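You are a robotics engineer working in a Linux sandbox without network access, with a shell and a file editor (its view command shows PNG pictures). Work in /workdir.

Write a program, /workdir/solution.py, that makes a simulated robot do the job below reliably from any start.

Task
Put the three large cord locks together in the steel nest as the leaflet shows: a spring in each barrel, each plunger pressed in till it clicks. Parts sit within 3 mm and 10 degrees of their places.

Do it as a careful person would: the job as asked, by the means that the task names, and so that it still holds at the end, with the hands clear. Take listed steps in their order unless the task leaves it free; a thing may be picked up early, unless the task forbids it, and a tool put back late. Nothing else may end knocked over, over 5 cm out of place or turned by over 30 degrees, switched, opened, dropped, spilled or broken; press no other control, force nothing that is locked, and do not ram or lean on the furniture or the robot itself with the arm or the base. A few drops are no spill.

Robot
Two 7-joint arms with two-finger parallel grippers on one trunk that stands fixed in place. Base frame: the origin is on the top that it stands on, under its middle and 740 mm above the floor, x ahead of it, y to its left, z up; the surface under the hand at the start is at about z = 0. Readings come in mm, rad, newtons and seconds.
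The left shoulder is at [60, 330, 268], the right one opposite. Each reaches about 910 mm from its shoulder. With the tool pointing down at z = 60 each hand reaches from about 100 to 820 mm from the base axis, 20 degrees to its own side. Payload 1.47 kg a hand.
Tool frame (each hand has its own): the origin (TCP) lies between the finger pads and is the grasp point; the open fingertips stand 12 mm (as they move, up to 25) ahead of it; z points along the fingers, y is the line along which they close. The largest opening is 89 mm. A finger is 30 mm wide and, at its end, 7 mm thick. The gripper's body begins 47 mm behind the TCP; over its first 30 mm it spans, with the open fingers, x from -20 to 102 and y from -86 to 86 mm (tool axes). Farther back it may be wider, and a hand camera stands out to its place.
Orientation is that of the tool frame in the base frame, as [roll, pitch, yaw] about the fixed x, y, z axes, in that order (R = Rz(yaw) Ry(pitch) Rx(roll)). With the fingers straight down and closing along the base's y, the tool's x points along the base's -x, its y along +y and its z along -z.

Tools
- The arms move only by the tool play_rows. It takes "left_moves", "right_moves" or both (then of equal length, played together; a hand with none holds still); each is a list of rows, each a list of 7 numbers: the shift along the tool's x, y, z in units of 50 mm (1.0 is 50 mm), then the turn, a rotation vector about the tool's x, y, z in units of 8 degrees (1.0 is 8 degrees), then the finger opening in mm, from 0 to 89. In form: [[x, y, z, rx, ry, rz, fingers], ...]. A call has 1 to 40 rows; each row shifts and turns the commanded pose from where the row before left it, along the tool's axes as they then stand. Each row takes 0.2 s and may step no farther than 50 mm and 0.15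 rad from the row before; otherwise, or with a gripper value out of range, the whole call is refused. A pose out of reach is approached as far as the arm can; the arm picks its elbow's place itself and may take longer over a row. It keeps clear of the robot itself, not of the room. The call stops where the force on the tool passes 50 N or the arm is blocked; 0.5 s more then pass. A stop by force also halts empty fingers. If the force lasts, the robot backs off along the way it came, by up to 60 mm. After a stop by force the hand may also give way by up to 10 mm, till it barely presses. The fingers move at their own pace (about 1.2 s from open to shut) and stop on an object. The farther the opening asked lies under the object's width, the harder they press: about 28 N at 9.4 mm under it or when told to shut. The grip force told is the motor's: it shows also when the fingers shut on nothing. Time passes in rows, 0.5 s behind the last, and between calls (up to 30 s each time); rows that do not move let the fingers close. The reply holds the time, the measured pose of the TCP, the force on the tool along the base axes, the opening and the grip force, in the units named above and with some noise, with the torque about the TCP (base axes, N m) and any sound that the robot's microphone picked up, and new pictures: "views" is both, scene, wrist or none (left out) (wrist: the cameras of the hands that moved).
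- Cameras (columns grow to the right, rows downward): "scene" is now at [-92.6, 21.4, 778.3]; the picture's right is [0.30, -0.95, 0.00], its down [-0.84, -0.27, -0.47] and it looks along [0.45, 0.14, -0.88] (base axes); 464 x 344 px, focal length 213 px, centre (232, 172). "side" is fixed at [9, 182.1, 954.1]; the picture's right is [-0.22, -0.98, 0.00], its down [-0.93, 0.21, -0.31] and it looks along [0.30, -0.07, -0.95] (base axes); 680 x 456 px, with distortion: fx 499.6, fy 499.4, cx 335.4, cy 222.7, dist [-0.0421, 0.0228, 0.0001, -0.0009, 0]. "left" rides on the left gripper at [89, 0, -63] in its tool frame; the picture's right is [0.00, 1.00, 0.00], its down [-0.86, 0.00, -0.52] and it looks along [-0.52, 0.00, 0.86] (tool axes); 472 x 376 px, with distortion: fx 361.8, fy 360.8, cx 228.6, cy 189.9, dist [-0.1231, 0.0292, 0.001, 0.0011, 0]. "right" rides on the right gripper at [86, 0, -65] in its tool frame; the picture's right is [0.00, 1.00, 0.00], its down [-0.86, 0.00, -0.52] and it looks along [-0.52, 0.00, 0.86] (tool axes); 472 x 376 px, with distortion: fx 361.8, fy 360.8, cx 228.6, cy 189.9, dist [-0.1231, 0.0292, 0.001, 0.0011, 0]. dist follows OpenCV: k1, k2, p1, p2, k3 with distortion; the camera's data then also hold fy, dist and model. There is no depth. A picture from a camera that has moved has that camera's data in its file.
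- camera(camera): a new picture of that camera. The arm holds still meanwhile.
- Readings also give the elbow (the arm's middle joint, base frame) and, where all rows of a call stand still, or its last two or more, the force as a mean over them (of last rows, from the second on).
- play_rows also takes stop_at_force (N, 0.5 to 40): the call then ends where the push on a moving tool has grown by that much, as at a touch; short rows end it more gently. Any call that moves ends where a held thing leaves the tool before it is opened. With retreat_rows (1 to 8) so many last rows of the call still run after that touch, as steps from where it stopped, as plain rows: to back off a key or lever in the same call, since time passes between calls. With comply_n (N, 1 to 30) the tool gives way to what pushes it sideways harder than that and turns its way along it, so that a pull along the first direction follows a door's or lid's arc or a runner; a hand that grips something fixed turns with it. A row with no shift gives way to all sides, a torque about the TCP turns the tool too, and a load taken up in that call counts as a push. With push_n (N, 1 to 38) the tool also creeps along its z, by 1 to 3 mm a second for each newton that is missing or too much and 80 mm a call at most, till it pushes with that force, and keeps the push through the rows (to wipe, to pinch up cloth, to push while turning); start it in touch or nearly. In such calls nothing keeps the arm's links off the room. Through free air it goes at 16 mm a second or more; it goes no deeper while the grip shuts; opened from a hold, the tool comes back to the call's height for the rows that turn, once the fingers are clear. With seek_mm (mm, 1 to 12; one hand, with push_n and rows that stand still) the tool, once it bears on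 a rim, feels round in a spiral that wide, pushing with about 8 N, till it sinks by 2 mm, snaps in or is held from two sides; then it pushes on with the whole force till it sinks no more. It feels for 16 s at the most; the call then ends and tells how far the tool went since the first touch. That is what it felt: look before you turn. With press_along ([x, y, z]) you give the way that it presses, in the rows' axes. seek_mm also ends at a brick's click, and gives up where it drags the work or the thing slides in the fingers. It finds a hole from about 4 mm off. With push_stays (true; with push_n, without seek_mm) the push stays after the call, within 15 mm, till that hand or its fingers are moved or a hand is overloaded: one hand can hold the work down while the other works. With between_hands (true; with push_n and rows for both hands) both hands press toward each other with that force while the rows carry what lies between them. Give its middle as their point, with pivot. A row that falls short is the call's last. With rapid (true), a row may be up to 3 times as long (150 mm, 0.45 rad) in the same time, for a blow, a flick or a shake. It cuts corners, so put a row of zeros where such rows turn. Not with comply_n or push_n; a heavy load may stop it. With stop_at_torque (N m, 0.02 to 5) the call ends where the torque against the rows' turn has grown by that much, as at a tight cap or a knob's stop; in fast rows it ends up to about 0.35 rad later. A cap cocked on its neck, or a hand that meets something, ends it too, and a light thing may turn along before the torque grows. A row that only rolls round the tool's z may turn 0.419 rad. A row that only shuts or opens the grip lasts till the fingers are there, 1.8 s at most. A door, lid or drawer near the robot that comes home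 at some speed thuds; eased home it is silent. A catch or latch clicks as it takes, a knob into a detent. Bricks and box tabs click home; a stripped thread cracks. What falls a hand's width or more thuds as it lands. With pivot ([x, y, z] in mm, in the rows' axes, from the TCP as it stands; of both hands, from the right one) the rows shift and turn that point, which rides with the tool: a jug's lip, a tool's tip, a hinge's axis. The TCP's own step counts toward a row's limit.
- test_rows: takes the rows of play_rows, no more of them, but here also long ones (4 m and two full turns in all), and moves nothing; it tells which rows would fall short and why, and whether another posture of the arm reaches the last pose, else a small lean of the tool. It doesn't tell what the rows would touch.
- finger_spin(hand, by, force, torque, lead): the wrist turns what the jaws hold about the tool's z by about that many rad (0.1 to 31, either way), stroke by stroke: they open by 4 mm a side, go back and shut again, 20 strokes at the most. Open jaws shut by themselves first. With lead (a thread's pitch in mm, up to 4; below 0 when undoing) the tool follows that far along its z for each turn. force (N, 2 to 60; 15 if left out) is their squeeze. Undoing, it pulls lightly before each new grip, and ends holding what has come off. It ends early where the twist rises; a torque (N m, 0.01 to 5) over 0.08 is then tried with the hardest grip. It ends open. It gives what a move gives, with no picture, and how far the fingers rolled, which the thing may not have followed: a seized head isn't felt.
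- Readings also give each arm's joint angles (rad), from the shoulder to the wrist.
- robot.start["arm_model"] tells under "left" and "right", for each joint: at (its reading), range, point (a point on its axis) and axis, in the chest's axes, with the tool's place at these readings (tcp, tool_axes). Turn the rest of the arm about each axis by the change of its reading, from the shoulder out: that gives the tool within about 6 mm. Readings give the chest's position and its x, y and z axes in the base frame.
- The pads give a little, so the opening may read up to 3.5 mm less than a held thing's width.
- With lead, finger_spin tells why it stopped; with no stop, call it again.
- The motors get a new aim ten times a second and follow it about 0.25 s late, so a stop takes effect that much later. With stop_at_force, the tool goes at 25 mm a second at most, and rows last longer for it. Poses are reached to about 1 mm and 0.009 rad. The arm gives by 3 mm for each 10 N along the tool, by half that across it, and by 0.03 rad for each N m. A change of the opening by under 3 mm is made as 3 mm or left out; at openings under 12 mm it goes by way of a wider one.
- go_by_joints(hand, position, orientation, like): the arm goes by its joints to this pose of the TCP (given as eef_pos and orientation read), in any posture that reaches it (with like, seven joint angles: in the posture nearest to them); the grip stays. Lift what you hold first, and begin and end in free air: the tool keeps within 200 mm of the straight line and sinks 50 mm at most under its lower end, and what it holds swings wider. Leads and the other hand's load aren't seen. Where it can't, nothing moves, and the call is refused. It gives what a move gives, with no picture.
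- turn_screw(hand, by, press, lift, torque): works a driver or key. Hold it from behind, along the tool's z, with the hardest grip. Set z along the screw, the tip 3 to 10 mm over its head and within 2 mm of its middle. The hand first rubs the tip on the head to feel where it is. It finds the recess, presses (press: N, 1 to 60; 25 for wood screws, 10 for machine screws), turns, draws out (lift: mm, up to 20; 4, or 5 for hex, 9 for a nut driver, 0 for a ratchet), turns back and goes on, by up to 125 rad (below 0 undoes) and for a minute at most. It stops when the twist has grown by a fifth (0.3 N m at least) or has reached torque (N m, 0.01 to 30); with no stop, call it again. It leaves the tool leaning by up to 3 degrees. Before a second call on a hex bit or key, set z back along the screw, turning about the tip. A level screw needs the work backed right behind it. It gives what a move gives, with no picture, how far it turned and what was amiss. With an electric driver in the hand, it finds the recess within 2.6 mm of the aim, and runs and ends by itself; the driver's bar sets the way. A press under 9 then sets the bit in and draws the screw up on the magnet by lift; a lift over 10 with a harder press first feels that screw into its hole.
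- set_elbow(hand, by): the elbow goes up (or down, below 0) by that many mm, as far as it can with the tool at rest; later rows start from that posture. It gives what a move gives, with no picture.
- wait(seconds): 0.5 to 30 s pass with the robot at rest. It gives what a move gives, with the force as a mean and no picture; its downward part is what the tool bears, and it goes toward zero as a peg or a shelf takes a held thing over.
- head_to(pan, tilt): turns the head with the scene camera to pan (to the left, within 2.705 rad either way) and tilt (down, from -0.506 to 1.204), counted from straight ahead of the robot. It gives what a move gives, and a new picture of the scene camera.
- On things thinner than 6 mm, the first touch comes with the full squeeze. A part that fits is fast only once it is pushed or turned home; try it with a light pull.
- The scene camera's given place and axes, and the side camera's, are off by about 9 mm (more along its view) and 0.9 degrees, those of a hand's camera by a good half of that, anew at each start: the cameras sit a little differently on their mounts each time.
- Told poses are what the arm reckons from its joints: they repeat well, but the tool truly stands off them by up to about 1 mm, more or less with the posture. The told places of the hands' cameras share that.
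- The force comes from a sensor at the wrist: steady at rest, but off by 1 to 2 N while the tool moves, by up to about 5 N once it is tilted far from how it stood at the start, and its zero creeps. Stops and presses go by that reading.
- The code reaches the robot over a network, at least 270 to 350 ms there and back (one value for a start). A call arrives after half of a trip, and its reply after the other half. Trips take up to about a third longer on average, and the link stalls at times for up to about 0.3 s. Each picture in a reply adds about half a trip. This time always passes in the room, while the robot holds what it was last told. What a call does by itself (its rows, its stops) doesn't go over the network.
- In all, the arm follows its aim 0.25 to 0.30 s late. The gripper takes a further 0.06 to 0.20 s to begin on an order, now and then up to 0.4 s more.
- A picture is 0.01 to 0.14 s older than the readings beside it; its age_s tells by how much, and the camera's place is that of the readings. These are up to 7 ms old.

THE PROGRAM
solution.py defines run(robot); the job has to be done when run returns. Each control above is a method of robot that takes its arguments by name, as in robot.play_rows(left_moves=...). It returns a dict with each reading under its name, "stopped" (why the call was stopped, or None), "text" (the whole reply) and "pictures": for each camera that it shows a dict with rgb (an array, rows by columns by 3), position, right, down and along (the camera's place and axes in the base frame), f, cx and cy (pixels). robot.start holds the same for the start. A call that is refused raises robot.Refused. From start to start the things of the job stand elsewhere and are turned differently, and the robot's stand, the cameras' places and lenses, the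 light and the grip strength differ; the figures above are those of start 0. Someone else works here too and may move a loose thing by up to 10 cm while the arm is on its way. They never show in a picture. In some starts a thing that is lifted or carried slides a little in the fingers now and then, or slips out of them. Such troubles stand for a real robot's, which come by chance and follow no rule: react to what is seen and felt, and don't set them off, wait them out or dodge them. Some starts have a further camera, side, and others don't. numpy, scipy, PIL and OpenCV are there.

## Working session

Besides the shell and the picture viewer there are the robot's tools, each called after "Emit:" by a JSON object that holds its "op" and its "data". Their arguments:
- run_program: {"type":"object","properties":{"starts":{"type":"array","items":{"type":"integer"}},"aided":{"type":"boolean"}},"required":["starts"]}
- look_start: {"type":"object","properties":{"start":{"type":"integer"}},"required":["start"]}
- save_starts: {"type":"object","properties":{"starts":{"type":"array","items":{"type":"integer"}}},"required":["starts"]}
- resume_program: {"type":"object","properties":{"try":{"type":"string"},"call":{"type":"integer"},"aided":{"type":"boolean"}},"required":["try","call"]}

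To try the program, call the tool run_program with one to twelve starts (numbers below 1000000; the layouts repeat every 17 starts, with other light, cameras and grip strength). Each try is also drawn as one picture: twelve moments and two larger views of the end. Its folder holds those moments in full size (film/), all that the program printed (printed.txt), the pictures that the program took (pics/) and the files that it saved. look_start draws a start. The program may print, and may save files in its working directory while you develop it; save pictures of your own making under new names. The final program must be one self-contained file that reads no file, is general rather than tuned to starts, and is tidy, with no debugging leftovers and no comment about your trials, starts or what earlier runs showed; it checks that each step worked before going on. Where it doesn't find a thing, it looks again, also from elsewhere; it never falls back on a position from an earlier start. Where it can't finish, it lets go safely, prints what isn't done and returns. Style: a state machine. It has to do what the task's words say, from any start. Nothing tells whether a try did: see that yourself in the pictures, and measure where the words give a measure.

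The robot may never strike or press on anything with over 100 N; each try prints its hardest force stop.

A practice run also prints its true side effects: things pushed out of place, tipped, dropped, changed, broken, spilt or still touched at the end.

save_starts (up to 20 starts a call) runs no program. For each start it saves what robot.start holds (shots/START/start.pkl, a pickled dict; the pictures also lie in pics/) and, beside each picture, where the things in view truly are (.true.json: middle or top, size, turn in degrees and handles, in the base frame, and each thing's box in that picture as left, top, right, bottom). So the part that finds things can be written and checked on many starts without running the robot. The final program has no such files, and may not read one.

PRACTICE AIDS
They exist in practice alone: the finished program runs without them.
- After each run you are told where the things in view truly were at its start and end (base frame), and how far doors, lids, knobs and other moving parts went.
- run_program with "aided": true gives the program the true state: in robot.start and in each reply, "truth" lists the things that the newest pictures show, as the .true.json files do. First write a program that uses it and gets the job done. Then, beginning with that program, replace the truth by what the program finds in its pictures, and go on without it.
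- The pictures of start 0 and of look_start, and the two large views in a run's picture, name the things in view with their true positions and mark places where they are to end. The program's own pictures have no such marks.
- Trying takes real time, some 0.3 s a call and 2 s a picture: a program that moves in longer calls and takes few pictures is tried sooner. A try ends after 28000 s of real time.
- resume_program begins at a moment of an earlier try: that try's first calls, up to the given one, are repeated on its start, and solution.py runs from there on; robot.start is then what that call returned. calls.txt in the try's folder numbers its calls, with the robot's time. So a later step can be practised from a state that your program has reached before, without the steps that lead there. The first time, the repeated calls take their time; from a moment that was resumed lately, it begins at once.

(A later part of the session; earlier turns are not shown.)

```bash
cd /workdir && cat src/70_plan.py src/75_tip.py
```

```text
# ---------------------------------------------------------------- planning a part's way

HOVER_OVER_TABLE, HOVER_OVER_NEST = 52.0, 72.0
FINGER_CORNER, FINGER_ROUNDING = 12.0, 3.85    # where the fingertip's corners are, and their radius
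OPEN_TO_LEAVE = 5.0

# Ways to vary a pinch: the tool's pitch in degrees, how far the part is from the fingertip's middle, and the cost.
LEVEL_PINCHES = ((0, 0, 0), (0, 4, 0.15), (0, 8, 0.4), (0, 9.5, 0.6), (0, 11, 0.9), (0, 12.5, 1.5), (0, 14, 3.0))
CORNER_PINCHES = ((20, 12, 0.9), (32, 12, 1.3), (45, 12, 2.0))
LEANING_PINCHES = ((15, 6, 0.5), (32, 9, 1.2), (30, 14, 2.5))
# Ways to push a part: the tool's heading from the stroke in degrees, the opening, where along the tool's y the pushing
# face lies, how far ahead of the tool's axis it is, its half width, and the cost.
SWEEP_STYLES = ((90, 0, 0, 7, 14, 0), (0, 0, 0, 15, 6, 1), (0, 28, 17.5, 15, 3, 1.5), (0, 28, -17.5, 15, 3, 1.5))
SWEEP = 26.0


@dataclass
class Grasp:
    pose: np.ndarray
    width: float
    cost: float
    opening: float = 0.0
    entry: np.ndarray = None    # where the fingers come down, if need be a little beside the pose


@dataclass
class Target:
    """Where to let a part go: the poses to try, lowest first. On the table it is also known as a resting part."""
    poses: list
    cost: float = 0.0
    resting: Part = None

    def suits(self, load):
        """Whether the fingers would point down far enough, and close along a level line."""
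        _, closing, pointing = (self.poses[0] @ inv(load.in_tool))[2, :3]
        return abs(closing) < 0.1 and pointing < -math.cos(rad(68 if self.resting else 57))

    def with_leaning(self):
        """This target, and for a lying part the same with either end raised, from where it lies down by itself."""
        yield self
        for end in (1, -1) if self.resting.lying else ():
            pivot = self.resting.spot @ shift(end * self.resting.shape.height / 2)
            lean = pivot @ frame(rot_y(end * rad(32))) @ inv(pivot)
            yield replace(self, poses=[lean @ self.poses[0]], cost=self.cost + 3)


@dataclass
class Plan:
    hand: Hand
    part: Part
    grasp: Grasp
    target: Target
    cost: float


def pinch_pose(point, yaw, pitch, across, width):
    """The tool's pose with `point` just behind the fingertips, `across` from their middle."""
    turn = tool_turn(yaw, pitch)
    return frame(turn, point - turn @ [across, 0, tip_reach(width) - FINGER_ROUNDING])


def pinches(point, yaw, width, cost, styles):
    """Grasps at a point, with the camera on either side and the fingers shifted or leaning either way."""
    for turn, (pitch, across, more) in itertools.product((0, np.pi), styles):
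        for sign in (1, -1) if across else (1,):
            yield Grasp(pinch_pose(point, yaw + turn, sign * rad(pitch), -sign * across, width), width, cost + more)


def standing_grasps(part):
    shape, heading = part.shape, yaw_of(part.spot)
    point = apply(part.spot, UP * (shape.height - shape.bite + FINGER_ROUNDING))
    length, width, _ = np.ptp(shape.solids[0 if part.rest == "inverted" else -1], axis=0)
    ways = [(yaw, width, 0) for yaw in range(0, 180, 15)] if shape is SPRING else [(0, width, 0), (90, length, 2)]
    for yaw, size, cost in ways:
        yield from pinches(point, heading + rad(yaw), size, cost, LEVEL_PINCHES + CORNER_PINCHES + LEANING_PINCHES)


def lying_grasps(part):
    shape, heading = part.shape, yaw_of(part.spot)
    foot_width, width = (np.ptp(shape.solids[k], axis=0)[int(part.rest == "edge")] for k in (0, -1))

    def at(station):
        return np.r_[apply(part.pose, UP * station)[:2], part.spot[2, 3] + FINGER_ROUNDING + 0.8]

    # With a corner of the fingers at its top and the tool leaning far over, a part can be stood up in one go.
    for end in (0, 1) if shape is SPRING else (0,):
        point = at(shape.station if end else shape.height - shape.station)
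        for turn, pitch, cost in ((0, 55, 0), (0, 63, 0.3), (0, 47, 0.3), (0, 40, 0.8), (1, -30, 2)):
            across = -math.copysign(FINGER_CORNER, pitch)
            yield Grasp(pinch_pose(point, heading + (turn + end) * np.pi, rad(pitch), across, width), width, cost)
    styles = LEVEL_PINCHES + CORNER_PINCHES
    yield from pinches(at(shape.height * (0.86 if shape is PLUNGER else 0.5)), heading, width, 0, styles)
    yield from pinches(at(shape.height / 2), heading + np.pi / 2, shape.height, 1.2, styles)
    for grasp in pinches(at(5), heading, foot_width, 1.0, LEVEL_PINCHES):
        if apply(inv(part.pose), grasp.pose[:3, 3])[2] < 0:
            yield grasp


def rising_beside(part, boxes):
    return [box for box in boxes if box.corners[:, 2].max() > part.spot[2, 3] + 1]


def roomy_grasps(part, boxes):
    """The grasps that keep the fingers, open and shut, off what stands round a part; tight ones cost more.

    Hard by a wall the fingers come down beside their place and slide in, which may ease a light thing back a hair.
    """
    boxes = rising_beside(part, boxes)
    walls, firm = Obstacles(boxes), Obstacles([box.with_margin(-2) if box.light else box for box in boxes])
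    for grasp in lying_grasps(part) if part.lying else standing_grasps(part):
        if tool_room(grasp.pose, finger_spheres(round(grasp.width, 1)), firm) < -0.3:
            continue
        options, sideways = [], unit(np.cross(grasp.pose[:3, 1], UP))
        for play, aside, cost in ((9.0, 0, 0.0), (5.5, 0, 0.5), (9.0, 4, 1.8), (9.0, -4, 1.8)):
            spheres, entry = tool_spheres(grasp.width + play), shift(*aside * sideways) @ grasp.pose
            room = tool_room(entry, spheres, walls)
            if room >= 0 and (not aside or tool_room(grasp.pose, spheres, firm) >= 0):
                cost += grasp.cost + max(2.5 - room, 0)
                options.append(replace(grasp, cost=cost, opening=grasp.width + play, entry=entry))
                if room > 2:
                    break
        if options:
            yield min(options, key=lambda option: option.cost)


def sweeps(part, boxes):
    """Ways for the fingers to push a part along what hems it in: the cost, the opening and poses along the stroke."""
    boxes = rising_beside(part, boxes)
    walls, nearest = Obstacles(boxes), min(boxes, key=lambda box: Obstacles([box]).room(part.middle[None], 0))
    stations = np.linspace(-part.shape.height / 2 - 6, SWEEP, 6)
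    for heading in yaw_of(nearest.pose) + np.radians([0, 90, 180, 270]):
        line = planar(*part.middle[:2], heading, part.spot[2, 3] + 1.8)
        room = walls.room(apply(line, corners(np.linspace(0, SWEEP + 10, 8), [0], [2]))[:, None], 0)
        if room.min() < min(room[0], 10) - 1:
            continue
        for (turn, opening, finger, front, half, cost), flip in itertools.product(SWEEP_STYLES, (0, 180)):
            tool = frame(tool_turn(rad(turn + flip))) @ shift(0, -finger, -tip_reach(opening))
            for aside in range(-half, half + 1):
                poses = [line @ shift(x - front, aside) @ tool for x in stations]
                gap = min(tool_room(pose, tool_spheres(opening), walls) for pose in poses)
                if gap >= 0:
                    yield cost + abs(aside) / half + max(1.5 - gap, 0) - 0.05 * min(room[-1], 20), opening, poses


def nest_targets(bench, part, pocket, grasp):
    """Where a part so grasped may be let go in a pocket."""
    if part.shape is not SPRING:
        levels = np.arange(3) * 3 + (POCKET_FLOOR if part.shape is BARREL else MOUTH - 14)
        return [Target([bench.pocket(pocket, z) @ planar(0, 0, yaw) for z in levels]) for yaw in (0, np.pi)]
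    # A spring is the same all round and from both ends; the fingers best close across the bore's narrow way.
    in_tool = inv(grasp.pose) @ part.pose
    stand = np.eye(4) if in_tool[2, 2] < 0 else frame(rot_x(np.pi), UP * SPRING.height)
    closing = inv(in_tool @ inv(stand))[:2, 1]
    across = np.pi / 2 - math.atan2(closing[1], closing[0])
    return [Target([bench.pocket(pocket, MOUTH - depth) @ planar(0, 0, across + yaw) @ stand for depth in (6, 4.5, 3)],
                   2.0 * math.sin(yaw) ** 2) for yaw in np.radians(np.arange(0, 360, 30))]


def fingertip_level(pose, opening):
    return apply(pose, corners((-15, 15), [0], [tip_reach(opening)]))[:, 2].min()


def hover(pose, level):
    """The tool's pose straight above, with the fingertips at a level."""
    return raised(pose, max(level - fingertip_level(pose, 15), 15))


def carrying_hover(pose, load, level):
    lowest = apply(pose @ load.in_tool, np.vstack(load.shape.solids))[:, 2].min()
    return hover(raised(pose, max(level - lowest - 15, 0)), level)


def hover_over(part, grasp):
    return hover(grasp.entry, part.spot[2, 3] + HOVER_OVER_TABLE)


def no_bias(_hand, _grasp):
    return 0.0


class Planner:
    """Finds hands, grasps and places that are within reach and clear of everything."""

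    def __init__(self, bench, hands):
        self.bench, self.hands = bench, hands
        self.chance, self.doubt = np.random.default_rng(1), 0.0

    def whim(self):
        """A chance cost, which grows with the setbacks so that a failed choice is not made over and over."""
        return self.doubt * self.chance.random()

    @staticmethod
    def descent(hand, pose, above, opening, obstacles, load=None):
        """The posture to hover in, and its cost, if the tool can come straight down from there to a pose."""
        fingers = tool_spheres(opening)
        if pose[2, 2] > -0.25 or any(tool_room(raised(pose, lift), fingers, obstacles) < 0 for lift in (0, 7, 15, 28)):
            return None, np.inf
        if tool_room(above, tool_spheres(opening, load), obstacles) < 3:
            return None, np.inf
        return hand.posture_for([above, pose], obstacles)

    def landing(self, hand, load, target, obstacles):
        """The lowest of a target's poses that the hand can bring its load to, the posture above it and the cost."""
        fingers = np.vstack([finger_spheres(load.width), tool_spheres(load.width + OPEN_TO_LEAVE)])
        for rank, release in enumerate(target.poses):
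            pose = release @ inv(load.in_tool)
            if target.resting:
                pose = raised(pose, max(0.5 - tool_room(pose, fingers, Obstacles([TABLE])), 0))
            if tool_room(pose, fingers, obstacles) >= 0:
                above = carrying_hover(pose, load, HOVER_OVER_TABLE if target.resting else HOVER_OVER_NEST)
                q, cost = self.descent(hand, pose, above, load.width + OPEN_TO_LEAVE, obstacles, load)
                drop, tilt = (pose @ load.in_tool)[2, 3] - release[2, 3], math.acos(np.clip(-pose[2, 2], -1, 1))
                cost += 0.5 * drop if target.resting else 9 * max(tilt - rad(40), 0)
                return release, q, cost + target.cost + 0.4 * rank
        return None, None, np.inf

    def best(self, part, targets, hands, lifted, bias=no_bias):
        """The cheapest plan that takes a part to one of `targets(grasp)`, or None."""
        boxes, best = self.bench.boxes(without=lifted), None
        worlds = {hand: hand.obstacles(boxes) for hand in hands}
        options = [(grasp.cost + bias(hand, grasp) + self.whim(), hand, grasp)
                   for grasp in roomy_grasps(part, boxes) for hand in hands]
        for base, hand, grasp in sorted(options, key=lambda option: option[0]):
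            if best and base + 0.6 > best.cost:
                break
            load, obstacles = Load(part.shape, inv(grasp.pose) @ part.pose, grasp.width), worlds[hand]
            suitable = [target for target in targets(grasp) if target.suits(load)]
            if not suitable:
                continue
            base += self.descent(hand, grasp.entry, hover_over(part, grasp), grasp.opening, obstacles)[1]
            for target in sorted(suitable, key=lambda target: target.cost):
                if base + target.cost + 0.3 < (best.cost if best else np.inf):
                    cost = base + self.landing(hand, load, target, obstacles)[2]
                    if cost < (best.cost if best else np.inf):
                        best = Plan(hand, part, grasp, target, cost)
        return best

    def direct(self, part, pocket, hands, lifted, bias=no_bias):
        return self.best(part, lambda grasp: nest_targets(self.bench, part, pocket, grasp), hands, lifted, bias)

    def free_spots(self, lifted):
        """Places on the table with room all round, the handiest first."""
        obstacles = Obstacles([box for box in self.bench.boxes(without=lifted) if box is not TABLE])
        spots = grid(self.bench.nest, 300, 30, 10).reshape(-1, 3)
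        spots = spots[self.bench.on_table(spots, 120)]
        gaps = obstacles.room(spots[:, None], np.zeros(1))
        cost = norm(spots - self.bench.nest[:3, 3]) - 2.5 * np.minimum(gaps, 70) + 2 * np.maximum(260 - norm(spots), 0)
        chosen = []
        for spot in spots[np.argsort(cost)][gaps[np.argsort(cost)] > 35]:
            if all(norm(spot - other) > 70 for other in chosen):
                chosen.append(spot)
        return chosen[:6]

    def table_targets(self, shape, spot):
        rests = {BARREL: ["upright", "flat", "edge"], SPRING: ["upright", "flat"], PLUNGER: ["flat", "edge"]}[shape]
        for rest, yaw in itertools.product(rests, np.radians(np.arange(0, 360, 45))):
            resting = Part(shape, rest, planar(*spot[:2], yaw_of(self.bench.nest) + yaw))
            yield Target([resting.pose], 0.0, resting)

    def staged(self, part, pocket, bias):
        """A plan that sets a part down on the table so that it can go from there into the nest, or None."""
        if not self.best(part, lambda grasp: [Target([raised(part.pose, 60)], 0, part)], self.hands, part):
            return None
        for spot in self.free_spots(part):
            targets = []
            for target in self.table_targets(part.shape, spot):
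                onward = self.direct(target.resting, pocket, self.hands, part)
                if onward:
                    targets += replace(target, cost=onward.cost).with_leaning()
            plan = self.best(part, lambda grasp: targets, self.hands, part, bias)
            if plan:
                return plan
        return None

    def put_aside(self, hand):
        """A target on the table for what a hand holds, or None."""
        obstacles = hand.obstacles(self.bench.boxes())
        for spot in self.free_spots(None):
            options = [(self.landing(hand, hand.load, target, obstacles)[2], target)
                       for target in self.table_targets(hand.load.shape, spot) if target.suits(hand.load)]
            cost, target = min(options, key=lambda option: option[0], default=(np.inf, None))
            if np.isfinite(cost):
                return target
        return None

    def sweep(self, part):
        """The hand, its posture over the start, the opening and the poses of a stroke that frees a part, or None."""
        boxes = self.bench.boxes(without=part)
        worlds = {hand: hand.obstacles(boxes) for hand in self.hands}
        strokes = sweeps(part, boxes + [hand.foot for hand in self.hands])
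        for _, opening, poses in sorted(strokes, key=lambda stroke: stroke[0] + self.whim()):
            for hand, obstacles in worlds.items():
                q, _ = self.descent(hand, poses[0], hover(poses[0], HOVER_OVER_NEST), opening, obstacles)
                if q is not None and hand.can_glide(q, [poses[0], poses[-1]], obstacles):
                    return hand, q, opening, poses
        return None

    def plan(self, parts, pocket, bias):
        """A plan for one of the parts: straight into the nest if that is handy, or else by way of the table."""
        best = None
        for part in parts:
            plan = self.direct(part, pocket, self.hands, part, bias)
            best = plan if plan and not (best and best.cost < plan.cost) else best
            if best and best.cost < 2.5 + self.doubt:
                break
        if best and best.cost < 4.5 + self.doubt:
            return best
        for part in parts:
            staged = self.staged(part, pocket, bias)
            if staged and not (best and best.cost < staged.cost + 2):
                return staged
        return best


# ---------------------------------------------------------------- tipping a spring out of a pocket

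POCKET_END, POCKET_BEVEL = 10.45, 3.0    # from a pocket's middle to its end wall; the bevel round its mouth
FINGER_DEPTH = 9.2                       # how deep a fingertip's corner goes into the middle of a pocket
WALL_FRICTION = rad(22)
AHEAD = np.array([1.0, 0.0, 0.0])


def corner_pose(place, yaw, opening):
    """The tool's pose, leaning by half a right angle, with the lowest inner corner of one fingertip at a place.

    The place's x points to the other finger.
    """
    turn = tool_turn(yaw, np.pi / 4)
    side = np.sign(turn[:, 1] @ place[:3, 0])
    return frame(turn, place[:3, 3] - turn @ [-15, -side * opening / 2, tip_reach(opening)])


def tipping_path(depth):
    """The way of a fingertip that drags a standing spring up a pocket's end wall, over the bevel and onto the nest.

    Gives its place from the middle of the pocket's mouth, the way that it pushes and the spring's tilt in degrees.
    The push always runs through the point where the spring bears on the nest, so that the spring does not twist away.
    """
    lever, rise = SPRING.width / math.cos(WALL_FRICTION), SPRING.width * math.tan(WALL_FRICTION)
    rim = POCKET_END + POCKET_BEVEL
    bearings = np.array([(POCKET_END, rise - depth, 0), (POCKET_END, -POCKET_BEVEL, 0), (POCKET_END, -POCKET_BEVEL, 45),
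                         (rim, 0, 45), (rim, 0, 90), (rim + 11.5, 0, 90)])
    run = np.r_[0, np.cumsum(norm(np.diff(bearings, axis=0) * [1, 1, rad(lever)]))]
    for at in np.linspace(0, run[-1], round(run[-1] / 1.3)):
        x, z, tilt = (np.interp(at, run, column) for column in bearings.T)
        way = rot_y(rad(tilt) - WALL_FRICTION) @ AHEAD
        yield np.array([x, 0, z]) - lever * way, way, tilt


class Fingertip:
    """The lowest corner of one finger, steered by place and by force in the frame of a pocket's mouth."""

    def __init__(self, hand, mouth, yaw, opening):
        self.hand, self.mouth, self.yaw, self.opening = hand, mouth, yaw, opening
        self.give = mouth[:3, :3].T @ hand.arm.give(hand.q, mouth[:3, 3]) @ mouth[:3, :3]
        self.trim = np.zeros(3)

    def pose_at(self, *place):
        return corner_pose(self.mouth @ shift(*place), self.yaw, self.opening)

    def place_of(self, pose):
        return (inv(self.mouth) @ pose @ inv(self.pose_at()) @ self.mouth)[:3, 3]

    @property
    def force(self):
        return (self.hand.force - self.hand.idle_force) @ self.mouth[:3, :3]

    def set_trim(self):
        """Note how far the arm stands off its aim, apart from giving way to the force."""
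        self.trim = self.place_of(self.hand.aim) - self.place_of(self.hand.pose) + self.give @ self.force

    def push(self, place, way, strength):
        """Go to a place while pushing one way with a given force; gives the force reached."""
        self.hand.glide(self.pose_at(*place + strength * self.give @ way + self.trim), 1)
        miss, pressed = place - self.place_of(self.hand.pose), -self.force @ way
        self.trim += 0.5 * (miss - miss @ way * way) + 0.4 * (strength - pressed) * self.give @ way
        return pressed
```

```bash
cd /workdir && cat src/25_shapes.py src/20_arm.py && cat src/10_geom.py | sed -n 50,111p
```

```text
# ---------------------------------------------------------------- the parts and the obstacles

NEST_LENGTH, NEST_WIDTH, NEST_TOP = 169.3, 43.7, 20.0
POCKET_PITCH, POCKET_FLOOR = 42.0, 6.0
RACK_TOP = 18.0
LEAFLET_WIDTH, LEAFLET_HEIGHT, LEAFLET_DEPTH, LEAFLET_LEAN = 420.0, 265.0, 193.0, rad(30)

# Weights on red, green and blue that make a thing brighter than what lies round it.
CUE_STEEL = (-0.5, 0.0, 1.0)
CUE_BLUE = (-0.7, -0.3, 0.6)
CUE_DARK = (-0.5, -0.5, 0.0)
CUE_HOLLOW = (0.0, -0.5, -0.5)


class Box:
    """An obstacle, with the margin to keep from it. A light one gives way to a nudge."""

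    def __init__(self, pose, xs, ys, zs, margin, light=False):
        self.corners = apply(pose, corners(xs, ys, zs))
        self.pose = frame(pose[:3, :3], self.corners.mean(0))
        self.half, self.margin, self.light = np.ptp([xs, ys, zs], axis=1) / 2, margin, light

    def with_margin(self, margin):
        return Box(self.pose, *np.c_[-self.half, self.half], margin)

    def spans(self, point, border=0.0):
        """Whether a point lies over or under the box."""
        return (np.abs(apply(inv(self.pose), point)[:2]) < self.half[:2] - border).all()

    def grown(self, by):
        return apply(self.pose, corners(*np.c_[-self.half - by, self.half + by]))


def centred(size):
    return -size / 2, size / 2


class Obstacles:
    def __init__(self, boxes, spheres=np.zeros((0, 4))):
        backs = [inv(box.pose) for box in boxes] + [shift(*-sphere[:3]) for sphere in spheres]
        self.backs = np.vstack([back[:3] for back in backs])
        self.halves = np.vstack([[box.half for box in boxes], np.zeros((len(spheres), 3))]).ravel()
        self.margins = np.r_[[box.margin for box in boxes], spheres[:, 3]]

    def room(self, centres, radii):
        """The least gap between a set of spheres and the obstacles, margins taken off."""
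        outside = np.maximum(np.abs(centres @ self.backs[:, :3].T + self.backs[:, 3]) - self.halves, 0) ** 2
        gaps = np.sqrt(outside[..., 0::3] + outside[..., 1::3] + outside[..., 2::3]) - self.margins
        return (gaps.min(-1) - radii).min(-1)


class Shape:
    """A kind of part. Its frame has the foot at the origin, z up as assembled and x along the oval's length."""

    def __init__(self, name, solids, cue, bite, station, slopes=(0, 0), openings=()):
        self.name, self.solids, self.cue, self.openings = name, solids, cue, openings
        self.bite = bite          # how far the fingers reach down a standing part
        self.station = station    # how far from its top a lying part is pinched
        points = np.vstack(solids)
        self.length, self.width, self.height = np.ptp(points, axis=0)
        turns = {"upright": np.eye(3), "inverted": rot_x(np.pi),
                 "flat": rot_y(np.pi / 2 - slopes[0]) @ rot_z(np.pi / 2), "edge": rot_y(np.pi / 2 - slopes[1])}
        self.rests = {}
        for rest, turn in turns.items():
            middle = turn @ UP * self.height / 2
            self.rests[rest] = frame(turn, (-middle[0], -middle[1], -(points @ turn.T)[:, 2].min()))

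    def at(self, pose):
        return [apply(pose, solid) for solid in self.solids]

    def box(self, pose, margin=1.0):
        return Box(pose, centred(self.length), centred(self.width), (0, self.height), margin)


def barrel_openings():
    """The mouth, the two slots and the four cord holes: each one's rim and the way it faces."""
    slot = corners([9.75], (-1.5, 1.5), (20, 30))
    x, z, _ = oval(7.3, 7.3, 0, 2).T
    holes = [np.c_[x, 7.32 * (1 - np.abs(x / 9.85) ** 2.5) ** 0.4, z + level] for level in (18, 28)]
    sides = [(slot, np.array([1, 0, 0]))] + [(hole, np.array([0, 1, 0])) for hole in holes]
    return [(oval(12.8, 9.2, 34.9), UP)] + sides + [(rim * [-1, -1, 1], -facing) for rim, facing in sides]


BARREL = Shape("barrel", [prism((17.1, 12.05, 0), (19.7, 14.65, 1.3), (19.7, 14.65, 35.05), (18, 12.95, 35.9))],
               CUE_BLUE, bite=11.0, station=5.0, openings=barrel_openings())
SPRING = Shape("spring", [prism((7.8, 7.8, 0, 2), (7.8, 7.8, 13.6, 2))], CUE_STEEL, bite=6.0, station=2.5)
PLUNGER = Shape("plunger", [prism((9.3, 6.1, 0), (11.65, 8.45, 1.2), (11.65, 8.45, 22.1)),
                            prism((17.8, 13.6, 22.1), (17.8, 13.6, 29.15), (15.2, 11, 30.45))],
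                CUE_BLUE, bite=7.5, station=5.3, slopes=(rad(6.3), rad(8)))
LEAFLET_ORDER = (BARREL, SPRING, PLUNGER)
MOUTH = POCKET_FLOOR + BARREL.height
BORE_FLOOR = POCKET_FLOOR + 4.7
SEATS = {BARREL: POCKET_FLOOR, SPRING: BORE_FLOOR, PLUNGER: BORE_FLOOR + SPRING.height}    # where each foot rests


@dataclass(eq=False)
class Part:
    """A loose part: how it rests and where. A lying part's top points along the x of its spot."""
    shape: Shape
    rest: str
    spot: np.ndarray
    seen_from: float = math.inf

    @property
    def pose(self):
        return self.spot @ self.shape.rests[self.rest]

    @property
    def solids(self):
        return self.shape.at(self.pose)

    @property
    def middle(self):
        return apply(self.pose, UP * self.shape.height / 2)

    @property
    def lying(self):
        return self.rest in ("flat", "edge")

    def __str__(self):
        return f"{self.shape.name} ({self.rest}) at ({self.spot[0, 3]:.0f}, {self.spot[1, 3]:.0f})"


TRUNK = [Box(np.eye(4), centred(104), centred(104), (0, 90), 5), Box(np.eye(4), (-115, 80), centred(56), (85, 112), 4),
         Box(np.eye(4), (-130, 22), centred(56), (112, 900), 15)]
ARM_FOOT = [prism((136, 136, 0, 2), (136, 136, 14, 2)), prism((110, 110, 0, 2), (110, 110, 230, 2))]
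TABLE = Box(np.eye(4), centred(4000), centred(4000), (-500, 0), 0)
POCKET_RIM = oval(24.2, 17.7, 0)
NEST_RIM = oblong(NEST_LENGTH, NEST_WIDTH, NEST_TOP, 3.2)


def leaflet_panels(pose):
    """The strip along the folded card's front foot, on whose middle the pose lies, and the rest of its two sides."""
    back_lean = math.atan2(LEAFLET_DEPTH - LEAFLET_HEIGHT * math.tan(LEAFLET_LEAN), LEAFLET_HEIGHT)
    front, back = pose @ frame(rot_x(-LEAFLET_LEAN)), pose @ frame(rot_x(back_lean), (0, LEAFLET_DEPTH, 0))
    wide = centred(LEAFLET_WIDTH)
    return [Box(front, wide, (0, 1), (0, 40), 1, light=True),
            Box(front, wide, (0, 1), (40, LEAFLET_HEIGHT / math.cos(LEAFLET_LEAN)), 6),
            Box(back, wide, (0, 1), (0, LEAFLET_HEIGHT / math.cos(back_lean)), 6)]


# ---------------------------------------------------------------- the arms

# Spheres round the right arm's links: link, centre from the link's origin with all joints at zero, radius.
LINK_SPHERES = np.array([
    (0, 0, 15, 0, 56), (1, 0, 80, 0, 56), (1, 0, 80, 70, 52), (1, 0, 50, 130, 52), (1, 0, 0, 170, 50),
    (2, 0, 0, 230, 48), (2, 25, 0, 265, 48), (2, 52, -15, 293, 52), (3, 0, -80, 0, 56), (3, -35, -80, 45, 52),
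    (3, -70, -75, 90, 52), (3, -77, -30, 110, 48), (3, -77, 0, 150, 45), (4, 0, 0, -150, 44), (4, 0, -20, -105, 42),
    (4, 0, -58, -60, 38), (4, 0, -62, 0, 44), (5, 0, 0, 0, 48), (5, -40, 0, 0, 44), (5, -76, 0, 0, 52),
    (5, -76, 0, 60, 44)], float)
# Spheres round the gripper's body, its camera and the block on its back, in the tool frame.
PALM_SPHERES = np.array([
    (0, 0, -150, 42), (0, 14, -112, 41), (0, -14, -112, 41), (0, 28, -78, 30), (0, -28, -78, 30), (0, 0, -78, 30),
    (89, 0, -69, 23), (72, 0, -96, 14), (52, 0, -120, 16),
    (-47, 10, -88, 10), (-47, -10, -88, 10), (-47, 10, -110, 10), (-47, -10, -110, 10)], float)
JOINT_GIVE = np.array([1.8, 1.9, 0.5, 0.7, 2.0, 3.6, 3.6]) * 1e-6    # rad for each N mm
FULL_OPENING = 89.0


def tip_reach(opening):
    """How far the fingertips stand ahead of the TCP; they swing on 55 mm links."""
    return math.sqrt(55 ** 2 - (opening / 2 - 9) ** 2) - 30.0


@lru_cache(maxsize=None)
def finger_spheres(opening):
    tip, half = tip_reach(opening), opening / 2
    one = [(x, half + 3.5, tip - 3.5 - z, 3.5) for x in (-12.5, -6.25, 0, 6.25, 12.5) for z in (0, 8, 17, 26, 35)]
    one += [(0, half + 6.5, tip - z, 7.8) for z in (14.5, 26, 38)]
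    one += [(0, half + 12, tip - 52, 18), (0, half + 27, tip - 68, 19), (0, half / 2 + 36, -68, 21)]
    return np.vstack([one, np.array(one) * [1, -1, 1, 1]])


def finger_solids(opening):
    """The pad, plate and rib of each finger as convex solids in the tool frame."""
    tip, solids = tip_reach(opening), []
    for width, radius, inner, outer, back in ((29.2, 2.7, 0, 2.05, 1.2), (31.9, 3.85, 2.05, 6.9, 0),
                                              (15.6, 7.8, 6.9, 13.9, 6.8)):
        x, z, _ = oblong(width, 100, 0, radius).T
        z = np.maximum(z + tip - back - 50, tip - 42)
        for side in (1, -1):
            solids.append(np.vstack([np.c_[x, np.full(28, side * (opening / 2 + y)), z] for y in (inner, outer)]))
    return solids


class Arm:
    """Kinematics of one arm: seven joints that turn about z and y in turn."""

    def __init__(self, start, side):
        model = start["arm_model"][side]
        chest, origin = np.array(start["chest axes"]).T, np.array(start["chest position"])
        points = np.vstack([model["point"], model["tcp"]]) @ chest.T + origin
        axes = unit(np.array(model["axis"]) @ chest.T)
        tool = chest @ np.array(model["tool_axes"]).T
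        for i in reversed(range(7)):
            back = from_rotvec(-axes[i] * model["at"][i])
            points[i + 1:] = (points[i + 1:] - points[i]) @ back.T + points[i]
            axes[i + 1:] = axes[i + 1:] @ back.T
            tool = back @ tool
        self.sign = np.sign(axes.sum(1))
        self.limits = np.array(model["range"])
        self.shoulder, self.tool = points[0], np.round(tool)
        self.upper, self.fore, self.hand = ((points[j] - points[i]) * [1, 0, 1] for i, j in ((0, 3), (3, 4), (4, 7)))
        self.sphere_link = LINK_SPHERES[:, 0].astype(int)
        self.sphere_place = LINK_SPHERES[:, 1:4] * [1, self.sign[0], 1]

    def links(self, q):
        """Turn and origin of each link; the last origin is the TCP."""
        turns, turn = [], np.eye(3)
        for i in range(7):
            turn = turn @ (rot_y if i % 2 else rot_z)(q[..., i] * self.sign[i])
            turns.append(turn)
        shoulder = np.broadcast_to(self.shoulder, q.shape[:-1] + (3,))
        elbow = shoulder + turns[2] @ self.upper
        wrist = elbow + turns[3] @ self.fore
        origins = [shoulder, shoulder, shoulder, elbow, wrist, wrist, wrist + turns[5] @ self.hand]
        return np.stack(turns, -3), np.stack(origins, -2)

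    def pose(self, q):
        turns, origins = self.links(q)
        return frame(turns[6] @ self.tool, origins[6])

    def spheres(self, q, on_tool):
        """Centres and radii of the link spheres followed by those given in the tool frame."""
        turns, origins = self.links(q)
        links = origins[..., self.sphere_link, :] + np.einsum(
            "...kij,kj->...ki", turns[..., self.sphere_link, :, :], self.sphere_place)
        tool = origins[..., 6:, :] + on_tool[:, :3] @ np.swapaxes(turns[..., 6, :, :] @ self.tool, -1, -2)
        return np.concatenate([links, tool], -2), np.r_[LINK_SPHERES[:, 4], on_tool[:, 3]]

    def levers(self, q, point):
        """How a point that rides with the tool moves with each joint, and each joint's axis."""
        turns, origins = self.links(q)
        axes = np.array([turns[i, :, 1 if i % 2 else 2] * self.sign[i] for i in range(7)])
        return np.cross(axes, point - origins), axes

    def give(self, q, point):
        """The matrix that turns a force on a point of the tool into how far that point gives way."""
        levers, _ = self.levers(q, point)
        return levers.T * JOINT_GIVE @ levers

    def room_to_limits(self, q):
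        return np.minimum(q - self.limits[:, 0], self.limits[:, 1] - q)

    def postures(self, pose):
        """The joint angles that reach a pose, one set for each angle of the last joint, and their elbow swivels."""
        q7 = np.tile(np.arange(-2.8, 2.801, 0.02), 2)
        branch = np.repeat([1, -1], len(q7) // 2)
        link6 = pose[:3, :3] @ self.tool.T @ rot_z(-q7)
        reach = pose[:3, 3] - link6 @ self.hand - self.shoulder
        upper, fore = norm(self.upper), norm(self.fore)
        with np.errstate(invalid="ignore", divide="ignore"):
            q4 = np.arccos((norm(reach) ** 2 - upper ** 2 - fore ** 2) / (2 * upper * fore))
            q4 += math.atan2(*self.upper[::2]) - math.atan2(*self.fore[::2])
            along3 = unit(self.upper + rot_y(q4) @ self.fore)
            side3 = np.broadcast_to([0.0, 1.0, 0.0], along3.shape)
            out3 = np.cross(along3, side3)
            along = unit(reach)
            side = unit(np.cross(UP, along))
            out = np.cross(along, side)
            axis5, axis6 = rot_y(q4)[:, :, 2], link6[:, :, 1]
            a, b = (out * axis6).sum(1), (side * axis6).sum(1)
            c = -(axis5 * along3).sum(1) * (along * axis6).sum(1) / (axis5 * out3).sum(1)
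            swivel = wrap(np.arctan2(b, a) + branch * np.arccos(c / np.hypot(a, b)))
        out = np.cos(swivel)[:, None] * out + np.sin(swivel)[:, None] * side
        link3 = np.stack([along, out, np.cross(out, along)], -1) @ np.stack([along3, out3, side3], -2)
        wrist = np.swapaxes(link3 @ rot_y(q4), -1, -2) @ link6
        q = np.stack([np.arctan2(link3[:, 1, 2], link3[:, 0, 2]), np.arccos(np.clip(link3[:, 2, 2], -1, 1)),
                      np.arctan2(link3[:, 2, 1], -link3[:, 2, 0]), q4, np.arctan2(-wrist[:, 0, 1], wrist[:, 1, 1]),
                      np.arctan2(-wrist[:, 2, 0], wrist[:, 2, 2]), q7], 1)
        leaning_back = np.c_[wrap(q[:, 0] + np.pi), -q[:, 1], wrap(q[:, 2] + np.pi), q[:, 3:]]
        q, swivel = np.vstack([q, leaning_back]) * self.sign, np.tile(swivel, 2)
        wound_round_foot = np.abs(q[:, 0] + q[:, 2]) > np.pi
        good = (self.room_to_limits(q) > 0.08).all(1) & (np.abs(swivel) < 1.2) & (q[:, 5] > 0.15) & ~wound_round_foot
        return q[good], swivel[good]

    def awkwardness(self, q, swivel):
        near_limit = np.maximum(0.5 - self.room_to_limits(q), 0) * [1, 1, 1, 0.5, 1, 1, 1]
        stretched = np.maximum(0.95 - q[:, 3], 0)
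        wrist_in_line = np.maximum(0.45 - q[:, 5], 0)
        return (1.5 * swivel ** 2 + 0.12 * q[:, 2] ** 2 + 0.15 * q[:, 4] ** 2 + 8 * (near_limit ** 2).sum(1)
                + 8 * stretched ** 2 + 8 * wrist_in_line ** 2)

    def follow(self, q, goal):
        """The postures on a straight move with the least joint motion, or None if a joint runs out."""
        start = self.pose(q)
        distance, angle = gap_between(start, goal)
        steps, path = max(1, math.ceil(max(distance / 8, angle / 0.1))), [q]
        for step in range(1, steps + 1):
            aim = between(start, goal, step / steps)
            for _ in range(2):
                pose = self.pose(q)
                levers, axes = self.levers(q, pose[:3, 3])
                jacobian = np.vstack([levers.T / 300, axes.T])
                miss = np.r_[(aim - pose)[:3, 3] / 300, to_rotvec(aim[:3, :3] @ pose[:3, :3].T)]
                q = q + jacobian.T @ np.linalg.solve(jacobian @ jacobian.T + 1e-4 * np.eye(6), miss)
            path.append(q)
        path = np.array(path)
        if norm(miss) > 0.01 or self.room_to_limits(path).min() < 0.04 or np.abs(np.diff(path, axis=0)).max() > 0.3:
            return None
        return path


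def shift(x=0.0, y=0.0, z=0.0):
    return frame(place=(x, y, z))


def planar(x, y, yaw, z=0.0):
    return frame(rot_z(yaw), (x, y, z))


def twist(six):
    """The pose given by a shift and a rotation vector."""
    return frame(from_rotvec(six[3:6]), six[:3])


def inv(pose):
    return frame(pose[:3, :3].T, -pose[:3, :3].T @ pose[:3, 3])


def apply(pose, points):
    return np.asarray(points, float) @ pose[:3, :3].T + pose[:3, 3]


def yaw_of(pose):
    return math.atan2(pose[1, 0], pose[0, 0])


def gap_between(a, b):
    """Distance and angle from one pose to another."""
    return norm(a[:3, 3] - b[:3, 3]), norm(to_rotvec(a[:3, :3].T @ b[:3, :3]))


def between(a, b, share):
    turn = a[:3, :3] @ from_rotvec(share * to_rotvec(a[:3, :3].T @ b[:3, :3]))
    return frame(turn, a[:3, 3] + share * (b[:3, 3] - a[:3, 3]))


def tool_turn(yaw, pitch=0.0):
    """Fingers down. Yaw is the heading from the camera to the fingers; pitch raises the camera's side."""
    return rot_z(yaw) @ rot_y(pitch) @ np.diag([-1.0, 1.0, -1.0])


def oblong(length, width, z, radius):
    """A level loop: a rectangle with round corners."""
    t = np.linspace(0, np.pi / 2, 7)
    q = np.stack([length / 2 - radius + radius * np.cos(t), width / 2 - radius + radius * np.sin(t)], 1)
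    return np.c_[np.vstack([q, q[::-1] * [-1, 1], -q, q[::-1] * [1, -1]]), np.full(28, float(z))]


def oval(length, width, z, power=2.5):
    """A level loop: an ellipse, squarer for powers above two."""
    t = np.linspace(0, 2 * np.pi, 32, endpoint=False)
    radius = (np.abs(np.cos(t)) ** power + np.abs(np.sin(t)) ** power) ** (-1 / power)
    return np.c_[length / 2 * radius * np.cos(t), width / 2 * radius * np.sin(t), np.full(32, float(z))]


def prism(*loops):
    return np.vstack([oval(*loop) for loop in loops])


def corners(xs, ys, zs):
    return np.array(list(itertools.product(xs, ys, zs)), float)
```

```bash
cd /workdir && grep -n "def table_extent" -A32 src/40_find.py; cat nestset.py; cat t4all.sh; cat t4.py | head -60; cat t59.py; ls runs | tail -40; nproc
```

```text
70:def table_extent(views, nest):
71-    """How far the wood is seen to reach from the nest: to the left, to the right and to the back."""
72-    step, reach = 10, 1100
73-    points = grid(nest, reach, step, 0)
74-    wood, other = (np.sum([sign * view.sample(greyness(view), points) > 0.6 for view in views], 0) for sign in (-1, 1))
75-    _, labels = cv2.connectedComponents(
76-        cv2.morphologyEx((wood > other).astype(np.uint8), cv2.MORPH_OPEN, np.ones((3, 3), np.uint8)))
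77-    middle = reach // step
78-    table = np.isin(labels, [k for k in np.unique(labels[middle - 35:middle + 35, middle - 45:middle + 45]) if k])
79-    columns, rows = (np.nonzero(table.sum(axis) >= 6)[0] * step - reach for axis in (0, 1))
80-    return columns.min(), columns.max(), rows.max()
81-
82-
83-def find_leaflet(views, nest):
84-    """The pose of the leaflet's front foot behind the nest, or None."""
85-    inner, outer = (centred(LEAFLET_WIDTH), (0, 20)), (centred(LEAFLET_WIDTH + 120), (-20, 20))
86-    yaws = np.radians(np.arange(-30, 31, 2))
87-    score, rough = find_oblong(views, nest @ shift(y=170), 450, 3, 0, inner, outer, yaws)[0]
88-    return fit_leaflet(views, rough, (15, 5, 0.04)) if score > 0.45 else None
89-
90-
91-def fit_leaflet(views, rough, spread):
92-    """The leaflet's pose with its front foot laid on the pictures' edges, if enough of them show."""
93-    panel = corners(centred(LEAFLET_WIDTH), [0], [0, 60]) @ rot_x(-LEAFLET_LEAN).T
94-    sights = [Sight(view, CUE_STEEL, lambda x, view=view: [apply(inv(view.pose) @ rough @ planar(*x), panel)],
95-                    lambda x, view=view: [apply(inv(view.pose), solid) for solid in view.finger_solids()])
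96-              for view in views]
97-    fine = fit(sights, np.zeros(3), spread, (12, 8, 4, 2))
98-    return rough @ planar(*fine) if sum(sight.hits for sight in sights) > 50 else rough
99-
100-
101-def fit_rack(view, rack, brown, blockers):
102-    """A rack's box with its sides laid on the picture's edges, if enough of them show."""
"""Loads (job, view, truth) samples of pictures with a spring lying on the nest."""
import sys,pickle,glob,io,numpy as np,importlib.util,os
spec=importlib.util.spec_from_file_location('sol',os.environ.get('SRC','core.py')); S=importlib.util.module_from_spec(spec); sys.modules['sol']=S; spec.loader.exec_module(S)
np.set_printoptions(precision=2,suppress=True,linewidth=200)
def load_job(run,k=None):
    snaps=pickle.load(open(run+'/snaps.pkl','rb'))
    k=k or min(k for k,(n,d) in snaps.items() if n in('choose','clear_pocket'))
    class U(pickle.Unpickler):
        def find_class(s,m,n): return getattr(S,n) if not m.startswith(('numpy','builtins','scipy','copyreg','_')) else super().find_class(m,n)
        def persistent_load(s,key): return None if key[0]=='@' else getattr(S,key)
    job=U(io.BytesIO(snaps[k][1])).load()
    for r in job.bench.racks: r.light=True
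    return job
def view_of(job,log,i):
    n,a,r=log[i-1]
    h=job.hands[a['camera']=='right']
    for n2,a2,r2 in log[:i]:
        if not isinstance(r2,str): h.readings.update(r2)
    return S.View(r['pictures'][a['camera']],h)
def samples(runs=('029_start1','030_start1','030_start14','030_start31','030_start48','031_start1','031_start18','031_start31','032_start1')):
    for run in runs:
        start,log=pickle.load(open(f'runs/{run}/log.pkl','rb'))
        job=load_job('runs/'+('016_start1' if run.startswith('029') else run))
        i=max(k+1 for k,(n,a,r) in enumerate(log) if n=='camera')
        v=view_of(job,log,i)
        yield run,job,v,[t for t in (log[i-1][2].get('truth') or []) if 'spring' in t['name'] and t['tilt']>45]
def all_samples():
    yield from samples()
    for run,calls in (('033_start1',(75,90,91,137,143,144,170,173)),('033_start14',(70,74,77,87,92,96,99))):
        start,log=pickle.load(open(f'runs/{run}/log.pkl','rb'))
        snaps=pickle.load(open(f'runs/{run}/snaps.pkl','rb'))
        for c in calls:
            if log[c-1][0]!='camera': continue
            job=load_job('runs/'+run,max(k for k in snaps if k<=c))
            v=view_of(job,log,c)
            tr=[t for t in log[c-1][2]['truth'] if 'spring' in t['name'] and t['tilt']>45]
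            if tr: yield f'{run} {c}',job,v,tr
(python3 t4.py 0 1 2 3 4 5 6 7 8 > /tmp/a.txt 2>&1 & python3 t4.py 9 10 11 12 13 14 15 16 > /tmp/b.txt 2>&1; wait); cat /tmp/a.txt /tmp/b.txt | awk '/rest/{print substr($0,1,3), $NF; next} {c=0; for(i=1;i<=NF;i++) if($i=="cost") c=$(i+1); if(c>2.4||/NONE|STAGED|rror/) print}'
from stats import *
import core,time,types,sys
class R:
    Refused=RuntimeError
def world(i):
    s=pickle.load(open(f'shots/{i}/start.pkl','rb')); r=R(); r.start=s; rd=dict(s)
    H=[Hand(r,h,rd) for h in SIDES]; H[0].other,H[1].other=H[1],H[0]
    b=Bench(nest_true(i),(-620,620,400)); seen=[]
    for t in truth(i)+truth(i+17):
        c=np.array(t['centre']); n=t['name'].split()[-1]; y=rad(t['yaw'])
        if any(n==m and norm(c-d)<5 for m,d in seen): continue
        seen.append((n,c))
        if n=='leaflet': b.leaflet=planar(c[0],c[1],y)@shift(y=-96.5)
        elif n=='rack': b.racks.append(Box(planar(c[0],c[1],y),centred(t['size'][0]),centred(t['size'][1]),(0,18),0.6))
        elif n=='barrel': b.loose.append(Part(BARREL,'upright' if t['tilt']<20 else 'edge',planar(c[0],c[1],y)))
        elif n=='spring':
            if c[2]<10: b.loose.append(Part(SPRING,'upright',planar(c[0],c[1],0)))
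        else: b.loose.append(Part(PLUNGER,'flat',planar(c[0],c[1],y-np.pi/2)))
    return s,H,b
def rest_posture(hand,b):
    obstacles=Obstacles(b.boxes()+[hand.other.foot]); best=None
    for radius,az,z in itertools.product((260,330),np.radians(np.arange(-100,101,20)),(330,)):
        p=hand.arm.shoulder*[1,1,0]+[radius*math.cos(az),radius*math.sin(az),z]
        for dy in (-1.5,1.5):
            pose=frame(tool_turn(az+dy),p)
            if tool_room(pose,tool_spheres(89),obstacles)<15: continue
            q,c=hand.posture_for([pose],obstacles)
            if q is None: continue
            c+=0.02*max(480-norm(p[:2]-b.nest[:2,3]),0)+0.02*max(330-p[1]*np.sign(hand.arm.shoulder[1]),0)+0.3*abs(az)
            if best is None or c<best[0]: best=c,q,p
    return best
if __name__=='__main__':
  for i in map(int,sys.argv[1:]):
    s,H,b=world(i); P=Planner(b,H)
    for h in H:
        c,h.rest_posture,p=rest_posture(h,b); print(i,h.side,'rest',p.round(),round(c,2),end=' | ')
    print(len(b.loose))
    for shape in LEAFLET_ORDER:
        for k,p in enumerate([p for p in b.loose if p.shape is shape]):
            t=time.time(); pl=P.plan([p],k%3,lambda h,g:0)
            if pl:
                z=pl.grasp.pose[:3,2]
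                print('  ',p,pl.hand.side,'cost %.1f grasp %.1f w %.0f tilt %.0f'%(pl.cost,pl.grasp.cost,pl.grasp.width,np.degrees(np.arccos(-z[2]))),'STAGED '+str(pl.target.resting)+' %.1f'%pl.target.cost if pl.target.resting else '','%.1fs'%(time.time()-t))
            else: print('  ',p,'NONE %.1fs'%(time.time()-t))
            b.loose.remove(p)
            b.stacks[k%3][shape]=shift((k%3-1)*42,0,{BARREL:6,SPRING:10,PLUNGER:24}[shape])
        for k in range(3): b.stacks[k][shape]=shift((k%3-1)*42,0,{BARREL:6,SPRING:10,PLUNGER:24}[shape])
"""Monte Carlo: routes between planned postures."""
from t4 import *
import types
def trial(i,rng):
    s,H,b=world(i); P=Planner(b,H)
    for r in b.racks: r.light=True
    job=types.SimpleNamespace(bench=b)
    for h in H: h.rest_posture=Job.choose_rest_posture(job,h)
    for h in H: h.readings[h.side+'_joint angles']=h.rest_posture
    all_parts=list(b.loose); n=bad=via=0
    for _ in range(N):
        p0=all_parts[rng.integers(len(all_parts))]
        rank=LEAFLET_ORDER.index(p0.shape)
        b.loose=[p for p in all_parts if LEAFLET_ORDER.index(p.shape)>rank]
        b.stacks=[{sh:shift((k-1)*42,0,SEATS[sh]) for sh in LEAFLET_ORDER[:rank+(k<2)]} for k in range(3)]
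        obs=Obstacles([x for x in b.boxes() if x is not TABLE]+[h.foot for h in H])
        for _ in range(100):
            a,d=rng.uniform(0,6.283),rng.uniform(0,100)
            p=replace(p0,spot=shift(d*np.cos(a),d*np.sin(a))@p0.spot@planar(0,0,rng.uniform(-3,3)))
            if obs.room(np.vstack(p.solids),0)>8: break
        b.loose.append(p)
        pl=P.plan([p],2,no_bias)
        if not pl: continue
        h,g=pl.hand,pl.grasp
        q1,_=P.descent(h,g.entry,hover_over(p,g),g.opening,h.obstacles(b.boxes(without=p)))
        b.loose.remove(p); h.load=None
        r1=h.route(h.rest_posture,q1,b.boxes())
        h.load=Load(p.shape,inv(g.pose)@p.pose,g.width); h.readings[h.side+'_gripper_width']=g.width
        h.readings[h.side+'_joint angles']=q1
        _,q2,_=P.landing(h,h.load,pl.target,h.obstacles(b.boxes()))
        r2=h.route(q1,q2,b.boxes()) if q2 is not None else 'noq'
        r3=[h.route(q1,h.rest_posture,b.boxes()),h.route(h.rest_posture,q2,b.boxes())] if r2 is None else []
        h.load=None; h.readings[h.side+'_joint angles']=h.rest_posture; h.readings[h.side+'_gripper_width']=60
        n+=1
        if r1 is None or r2 is None or r2=='noq':
            print(i,h.side,p,f'cost {pl.cost:.1f}','to',r1 is not None,'carry',r2 if r2=='noq' else r2 is not None,[r is not None for r in r3],np.round(q1,2),q2 is not None and np.round(q2,2),flush=True)
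    print('done',i,n,flush=True)
N=25
if __name__=='__main__':
    for i in map(int,sys.argv[1:]): trial(i,np.random.default_rng(i))
039_start213
039_start214
039_start215
040_start208
041_start208
042_start208
043_start216
043_start217
043_start218
043_start219
043_start220
043_start224
043_start225
043_start236
043_start237
043_start242
044_start260
044_start261
044_start262
044_start263
044_start264
044_start265
044_start266
044_start267
044_start268
044_start269
044_start270
044_start271
045_start272
045_start273
045_start274
045_start275
045_start276
045_start288
045_start290
045_start293
046_start273
046_start275
047_start275
048_start275
2
```

```bash
cd /workdir && ls runs/045_start275 runs/046_start275 runs/047_start275 runs/048_start275 2>/dev/null | head -80; cat src/dev.py
```

```text
runs/045_start275:
calls.txt
film
film.png
pics
printed.txt
solution.py

runs/046_start275:
calls.txt
film
film.png
log.pkl
pics
printed.txt
snaps.pkl
solution.py
trace.txt

runs/047_start275:
calls.txt
film
film.png
pics
printed.txt
solution.py
state.pkl

runs/048_start275:
calls.txt
film
film.png
pics
printed.txt
solution.py
state.pkl


# ================= development only
import pickle, time, os, traceback, io
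_run = run
LOG, SNAPS = [], {}
RESUME = None    # (run folder, call)
HOOK = None      # an experiment to run in place of the resumed state


class Recorder:
    def __init__(self, robot):
        self._robot, self.start, self.Refused = robot, robot.start, robot.Refused

    def __getattr__(self, name):
        def call(**arguments):
            try:
                reply = getattr(self._robot, name)(**arguments)
            except self.Refused as refusal:
                LOG.append((name, arguments, str(refusal)))
                raise
            LOG.append((name, arguments, reply))
            if reply.get("stopped") and "changed by as much" not in reply["stopped"]:
                print(f"   [call {len(LOG)} stopped: {reply['stopped']}]")
            if reply.get("heard"):
                print(f"   [call {len(LOG)} heard: {reply['heard']}]")
            return reply
        return call


class _Saver(pickle.Pickler):
    def persistent_id(self, obj):
        if isinstance(obj, Recorder):
            return "@robot"
        if isinstance(obj, Shape):
            return obj.name.upper()
        if isinstance(obj, type) and globals().get(obj.__name__) is obj and obj.__module__ == Job.__module__:
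            return obj.__name__
        if isinstance(obj, np.ndarray) and obj.ndim == 3 and obj.shape[0] > 100:
            return "@none"


def _load(data, robot):
    loader = pickle.Unpickler(io.BytesIO(data))
    loader.persistent_load = lambda key: {"@robot": robot, "@none": None}[key] if key[0] == "@" else globals()[key]
    return loader.load()


def _trace(name):
    inner = getattr(Job, name)

    def state(self):
        plan = self.plan
        buffer = io.BytesIO()
        _Saver(buffer).dump(self)
        SNAPS.setdefault(len(LOG), (name, buffer.getvalue()))
        what = (f" {plan.hand.side} {plan.part} cost {plan.cost:.1f}/{plan.grasp.cost:.1f} tilt {np.degrees(np.arccos(-plan.grasp.pose[2, 2])):.0f}"
                f"{' STAGED' * bool(plan.target.resting)} pocket {self.pocket}") if name == "approach" else ""
        if name != "choose":
            print(f"== {name} call {len(LOG)} t={self.hands[0].readings['time_s']:.0f}{what}", flush=True)
        following = inner(self)
        if name == "survey":
            print("   loose:", "; ".join(map(str, self.bench.loose)), "puzzles", np.round(self.bench.puzzles).tolist())
        return following
    state.__name__ = name
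    setattr(Job, name, state)


for _name in ("locate survey choose approach take carry set_down insert check_barrel check_spring press search recover look_round "
              "leave_in_place sweep size_up_pocket reach_in centre_spring tip_out put_away withdraw").split():
    if hasattr(Job, _name):
        _trace(_name)


_print = print
_TRACE = []


def print(*what, **_):
    text = " ".join(map(str, what))
    _TRACE.append(text)
    if RESUME or getattr(print, "loud", False) or text.startswith(("Setback", "CRASH", "Not done", "All three", "No ", "Passed")):
        _print(f"[{len(LOG)}]", text, flush=True)


def run(robot):
    print.loud = getattr(robot, "replay", False) is True
    np.set_printoptions(precision=2, suppress=True, linewidth=160)
    recorder, start = Recorder(robot), robot.start
    try:
        if RESUME:
            folder = "/workdir/runs/" + RESUME[0]
            start, old = pickle.load(open(folder + "/log.pkl", "rb"))
            LOG.extend(old[:RESUME[1]])
            name, data = pickle.load(open(folder + "/snaps.pkl", "rb"))[RESUME[1]]
            job = _load(data, recorder)
            if HOOK:
                name = HOOK(job)
            if name:
                job.locate = getattr(job, name)
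                job.run()
        else:
            _run(recorder)
    except Exception:
        print("CRASH", traceback.format_exc())
    finally:
        if getattr(robot, "replay", False) is not True:
            pickle.dump((start, LOG), open("log.pkl", "wb"))
            open("trace.txt", "w").write("\n".join(_TRACE) + "\n")
            pickle.dump(SNAPS, open("snaps.pkl", "wb"))


Box.light = True
```

Emit:
{"op": "save_starts", "data": {"starts": [275,273]}}

```text
shots/275: start.pkl, pics/000_scene.true.json, pics/000_right.true.json, pics/000_left.true.json, pics/000_side.true.json
shots/273: start.pkl, pics/000_scene.true.json, pics/000_right.true.json, pics/000_left.true.json, pics/000_side.true.json
```

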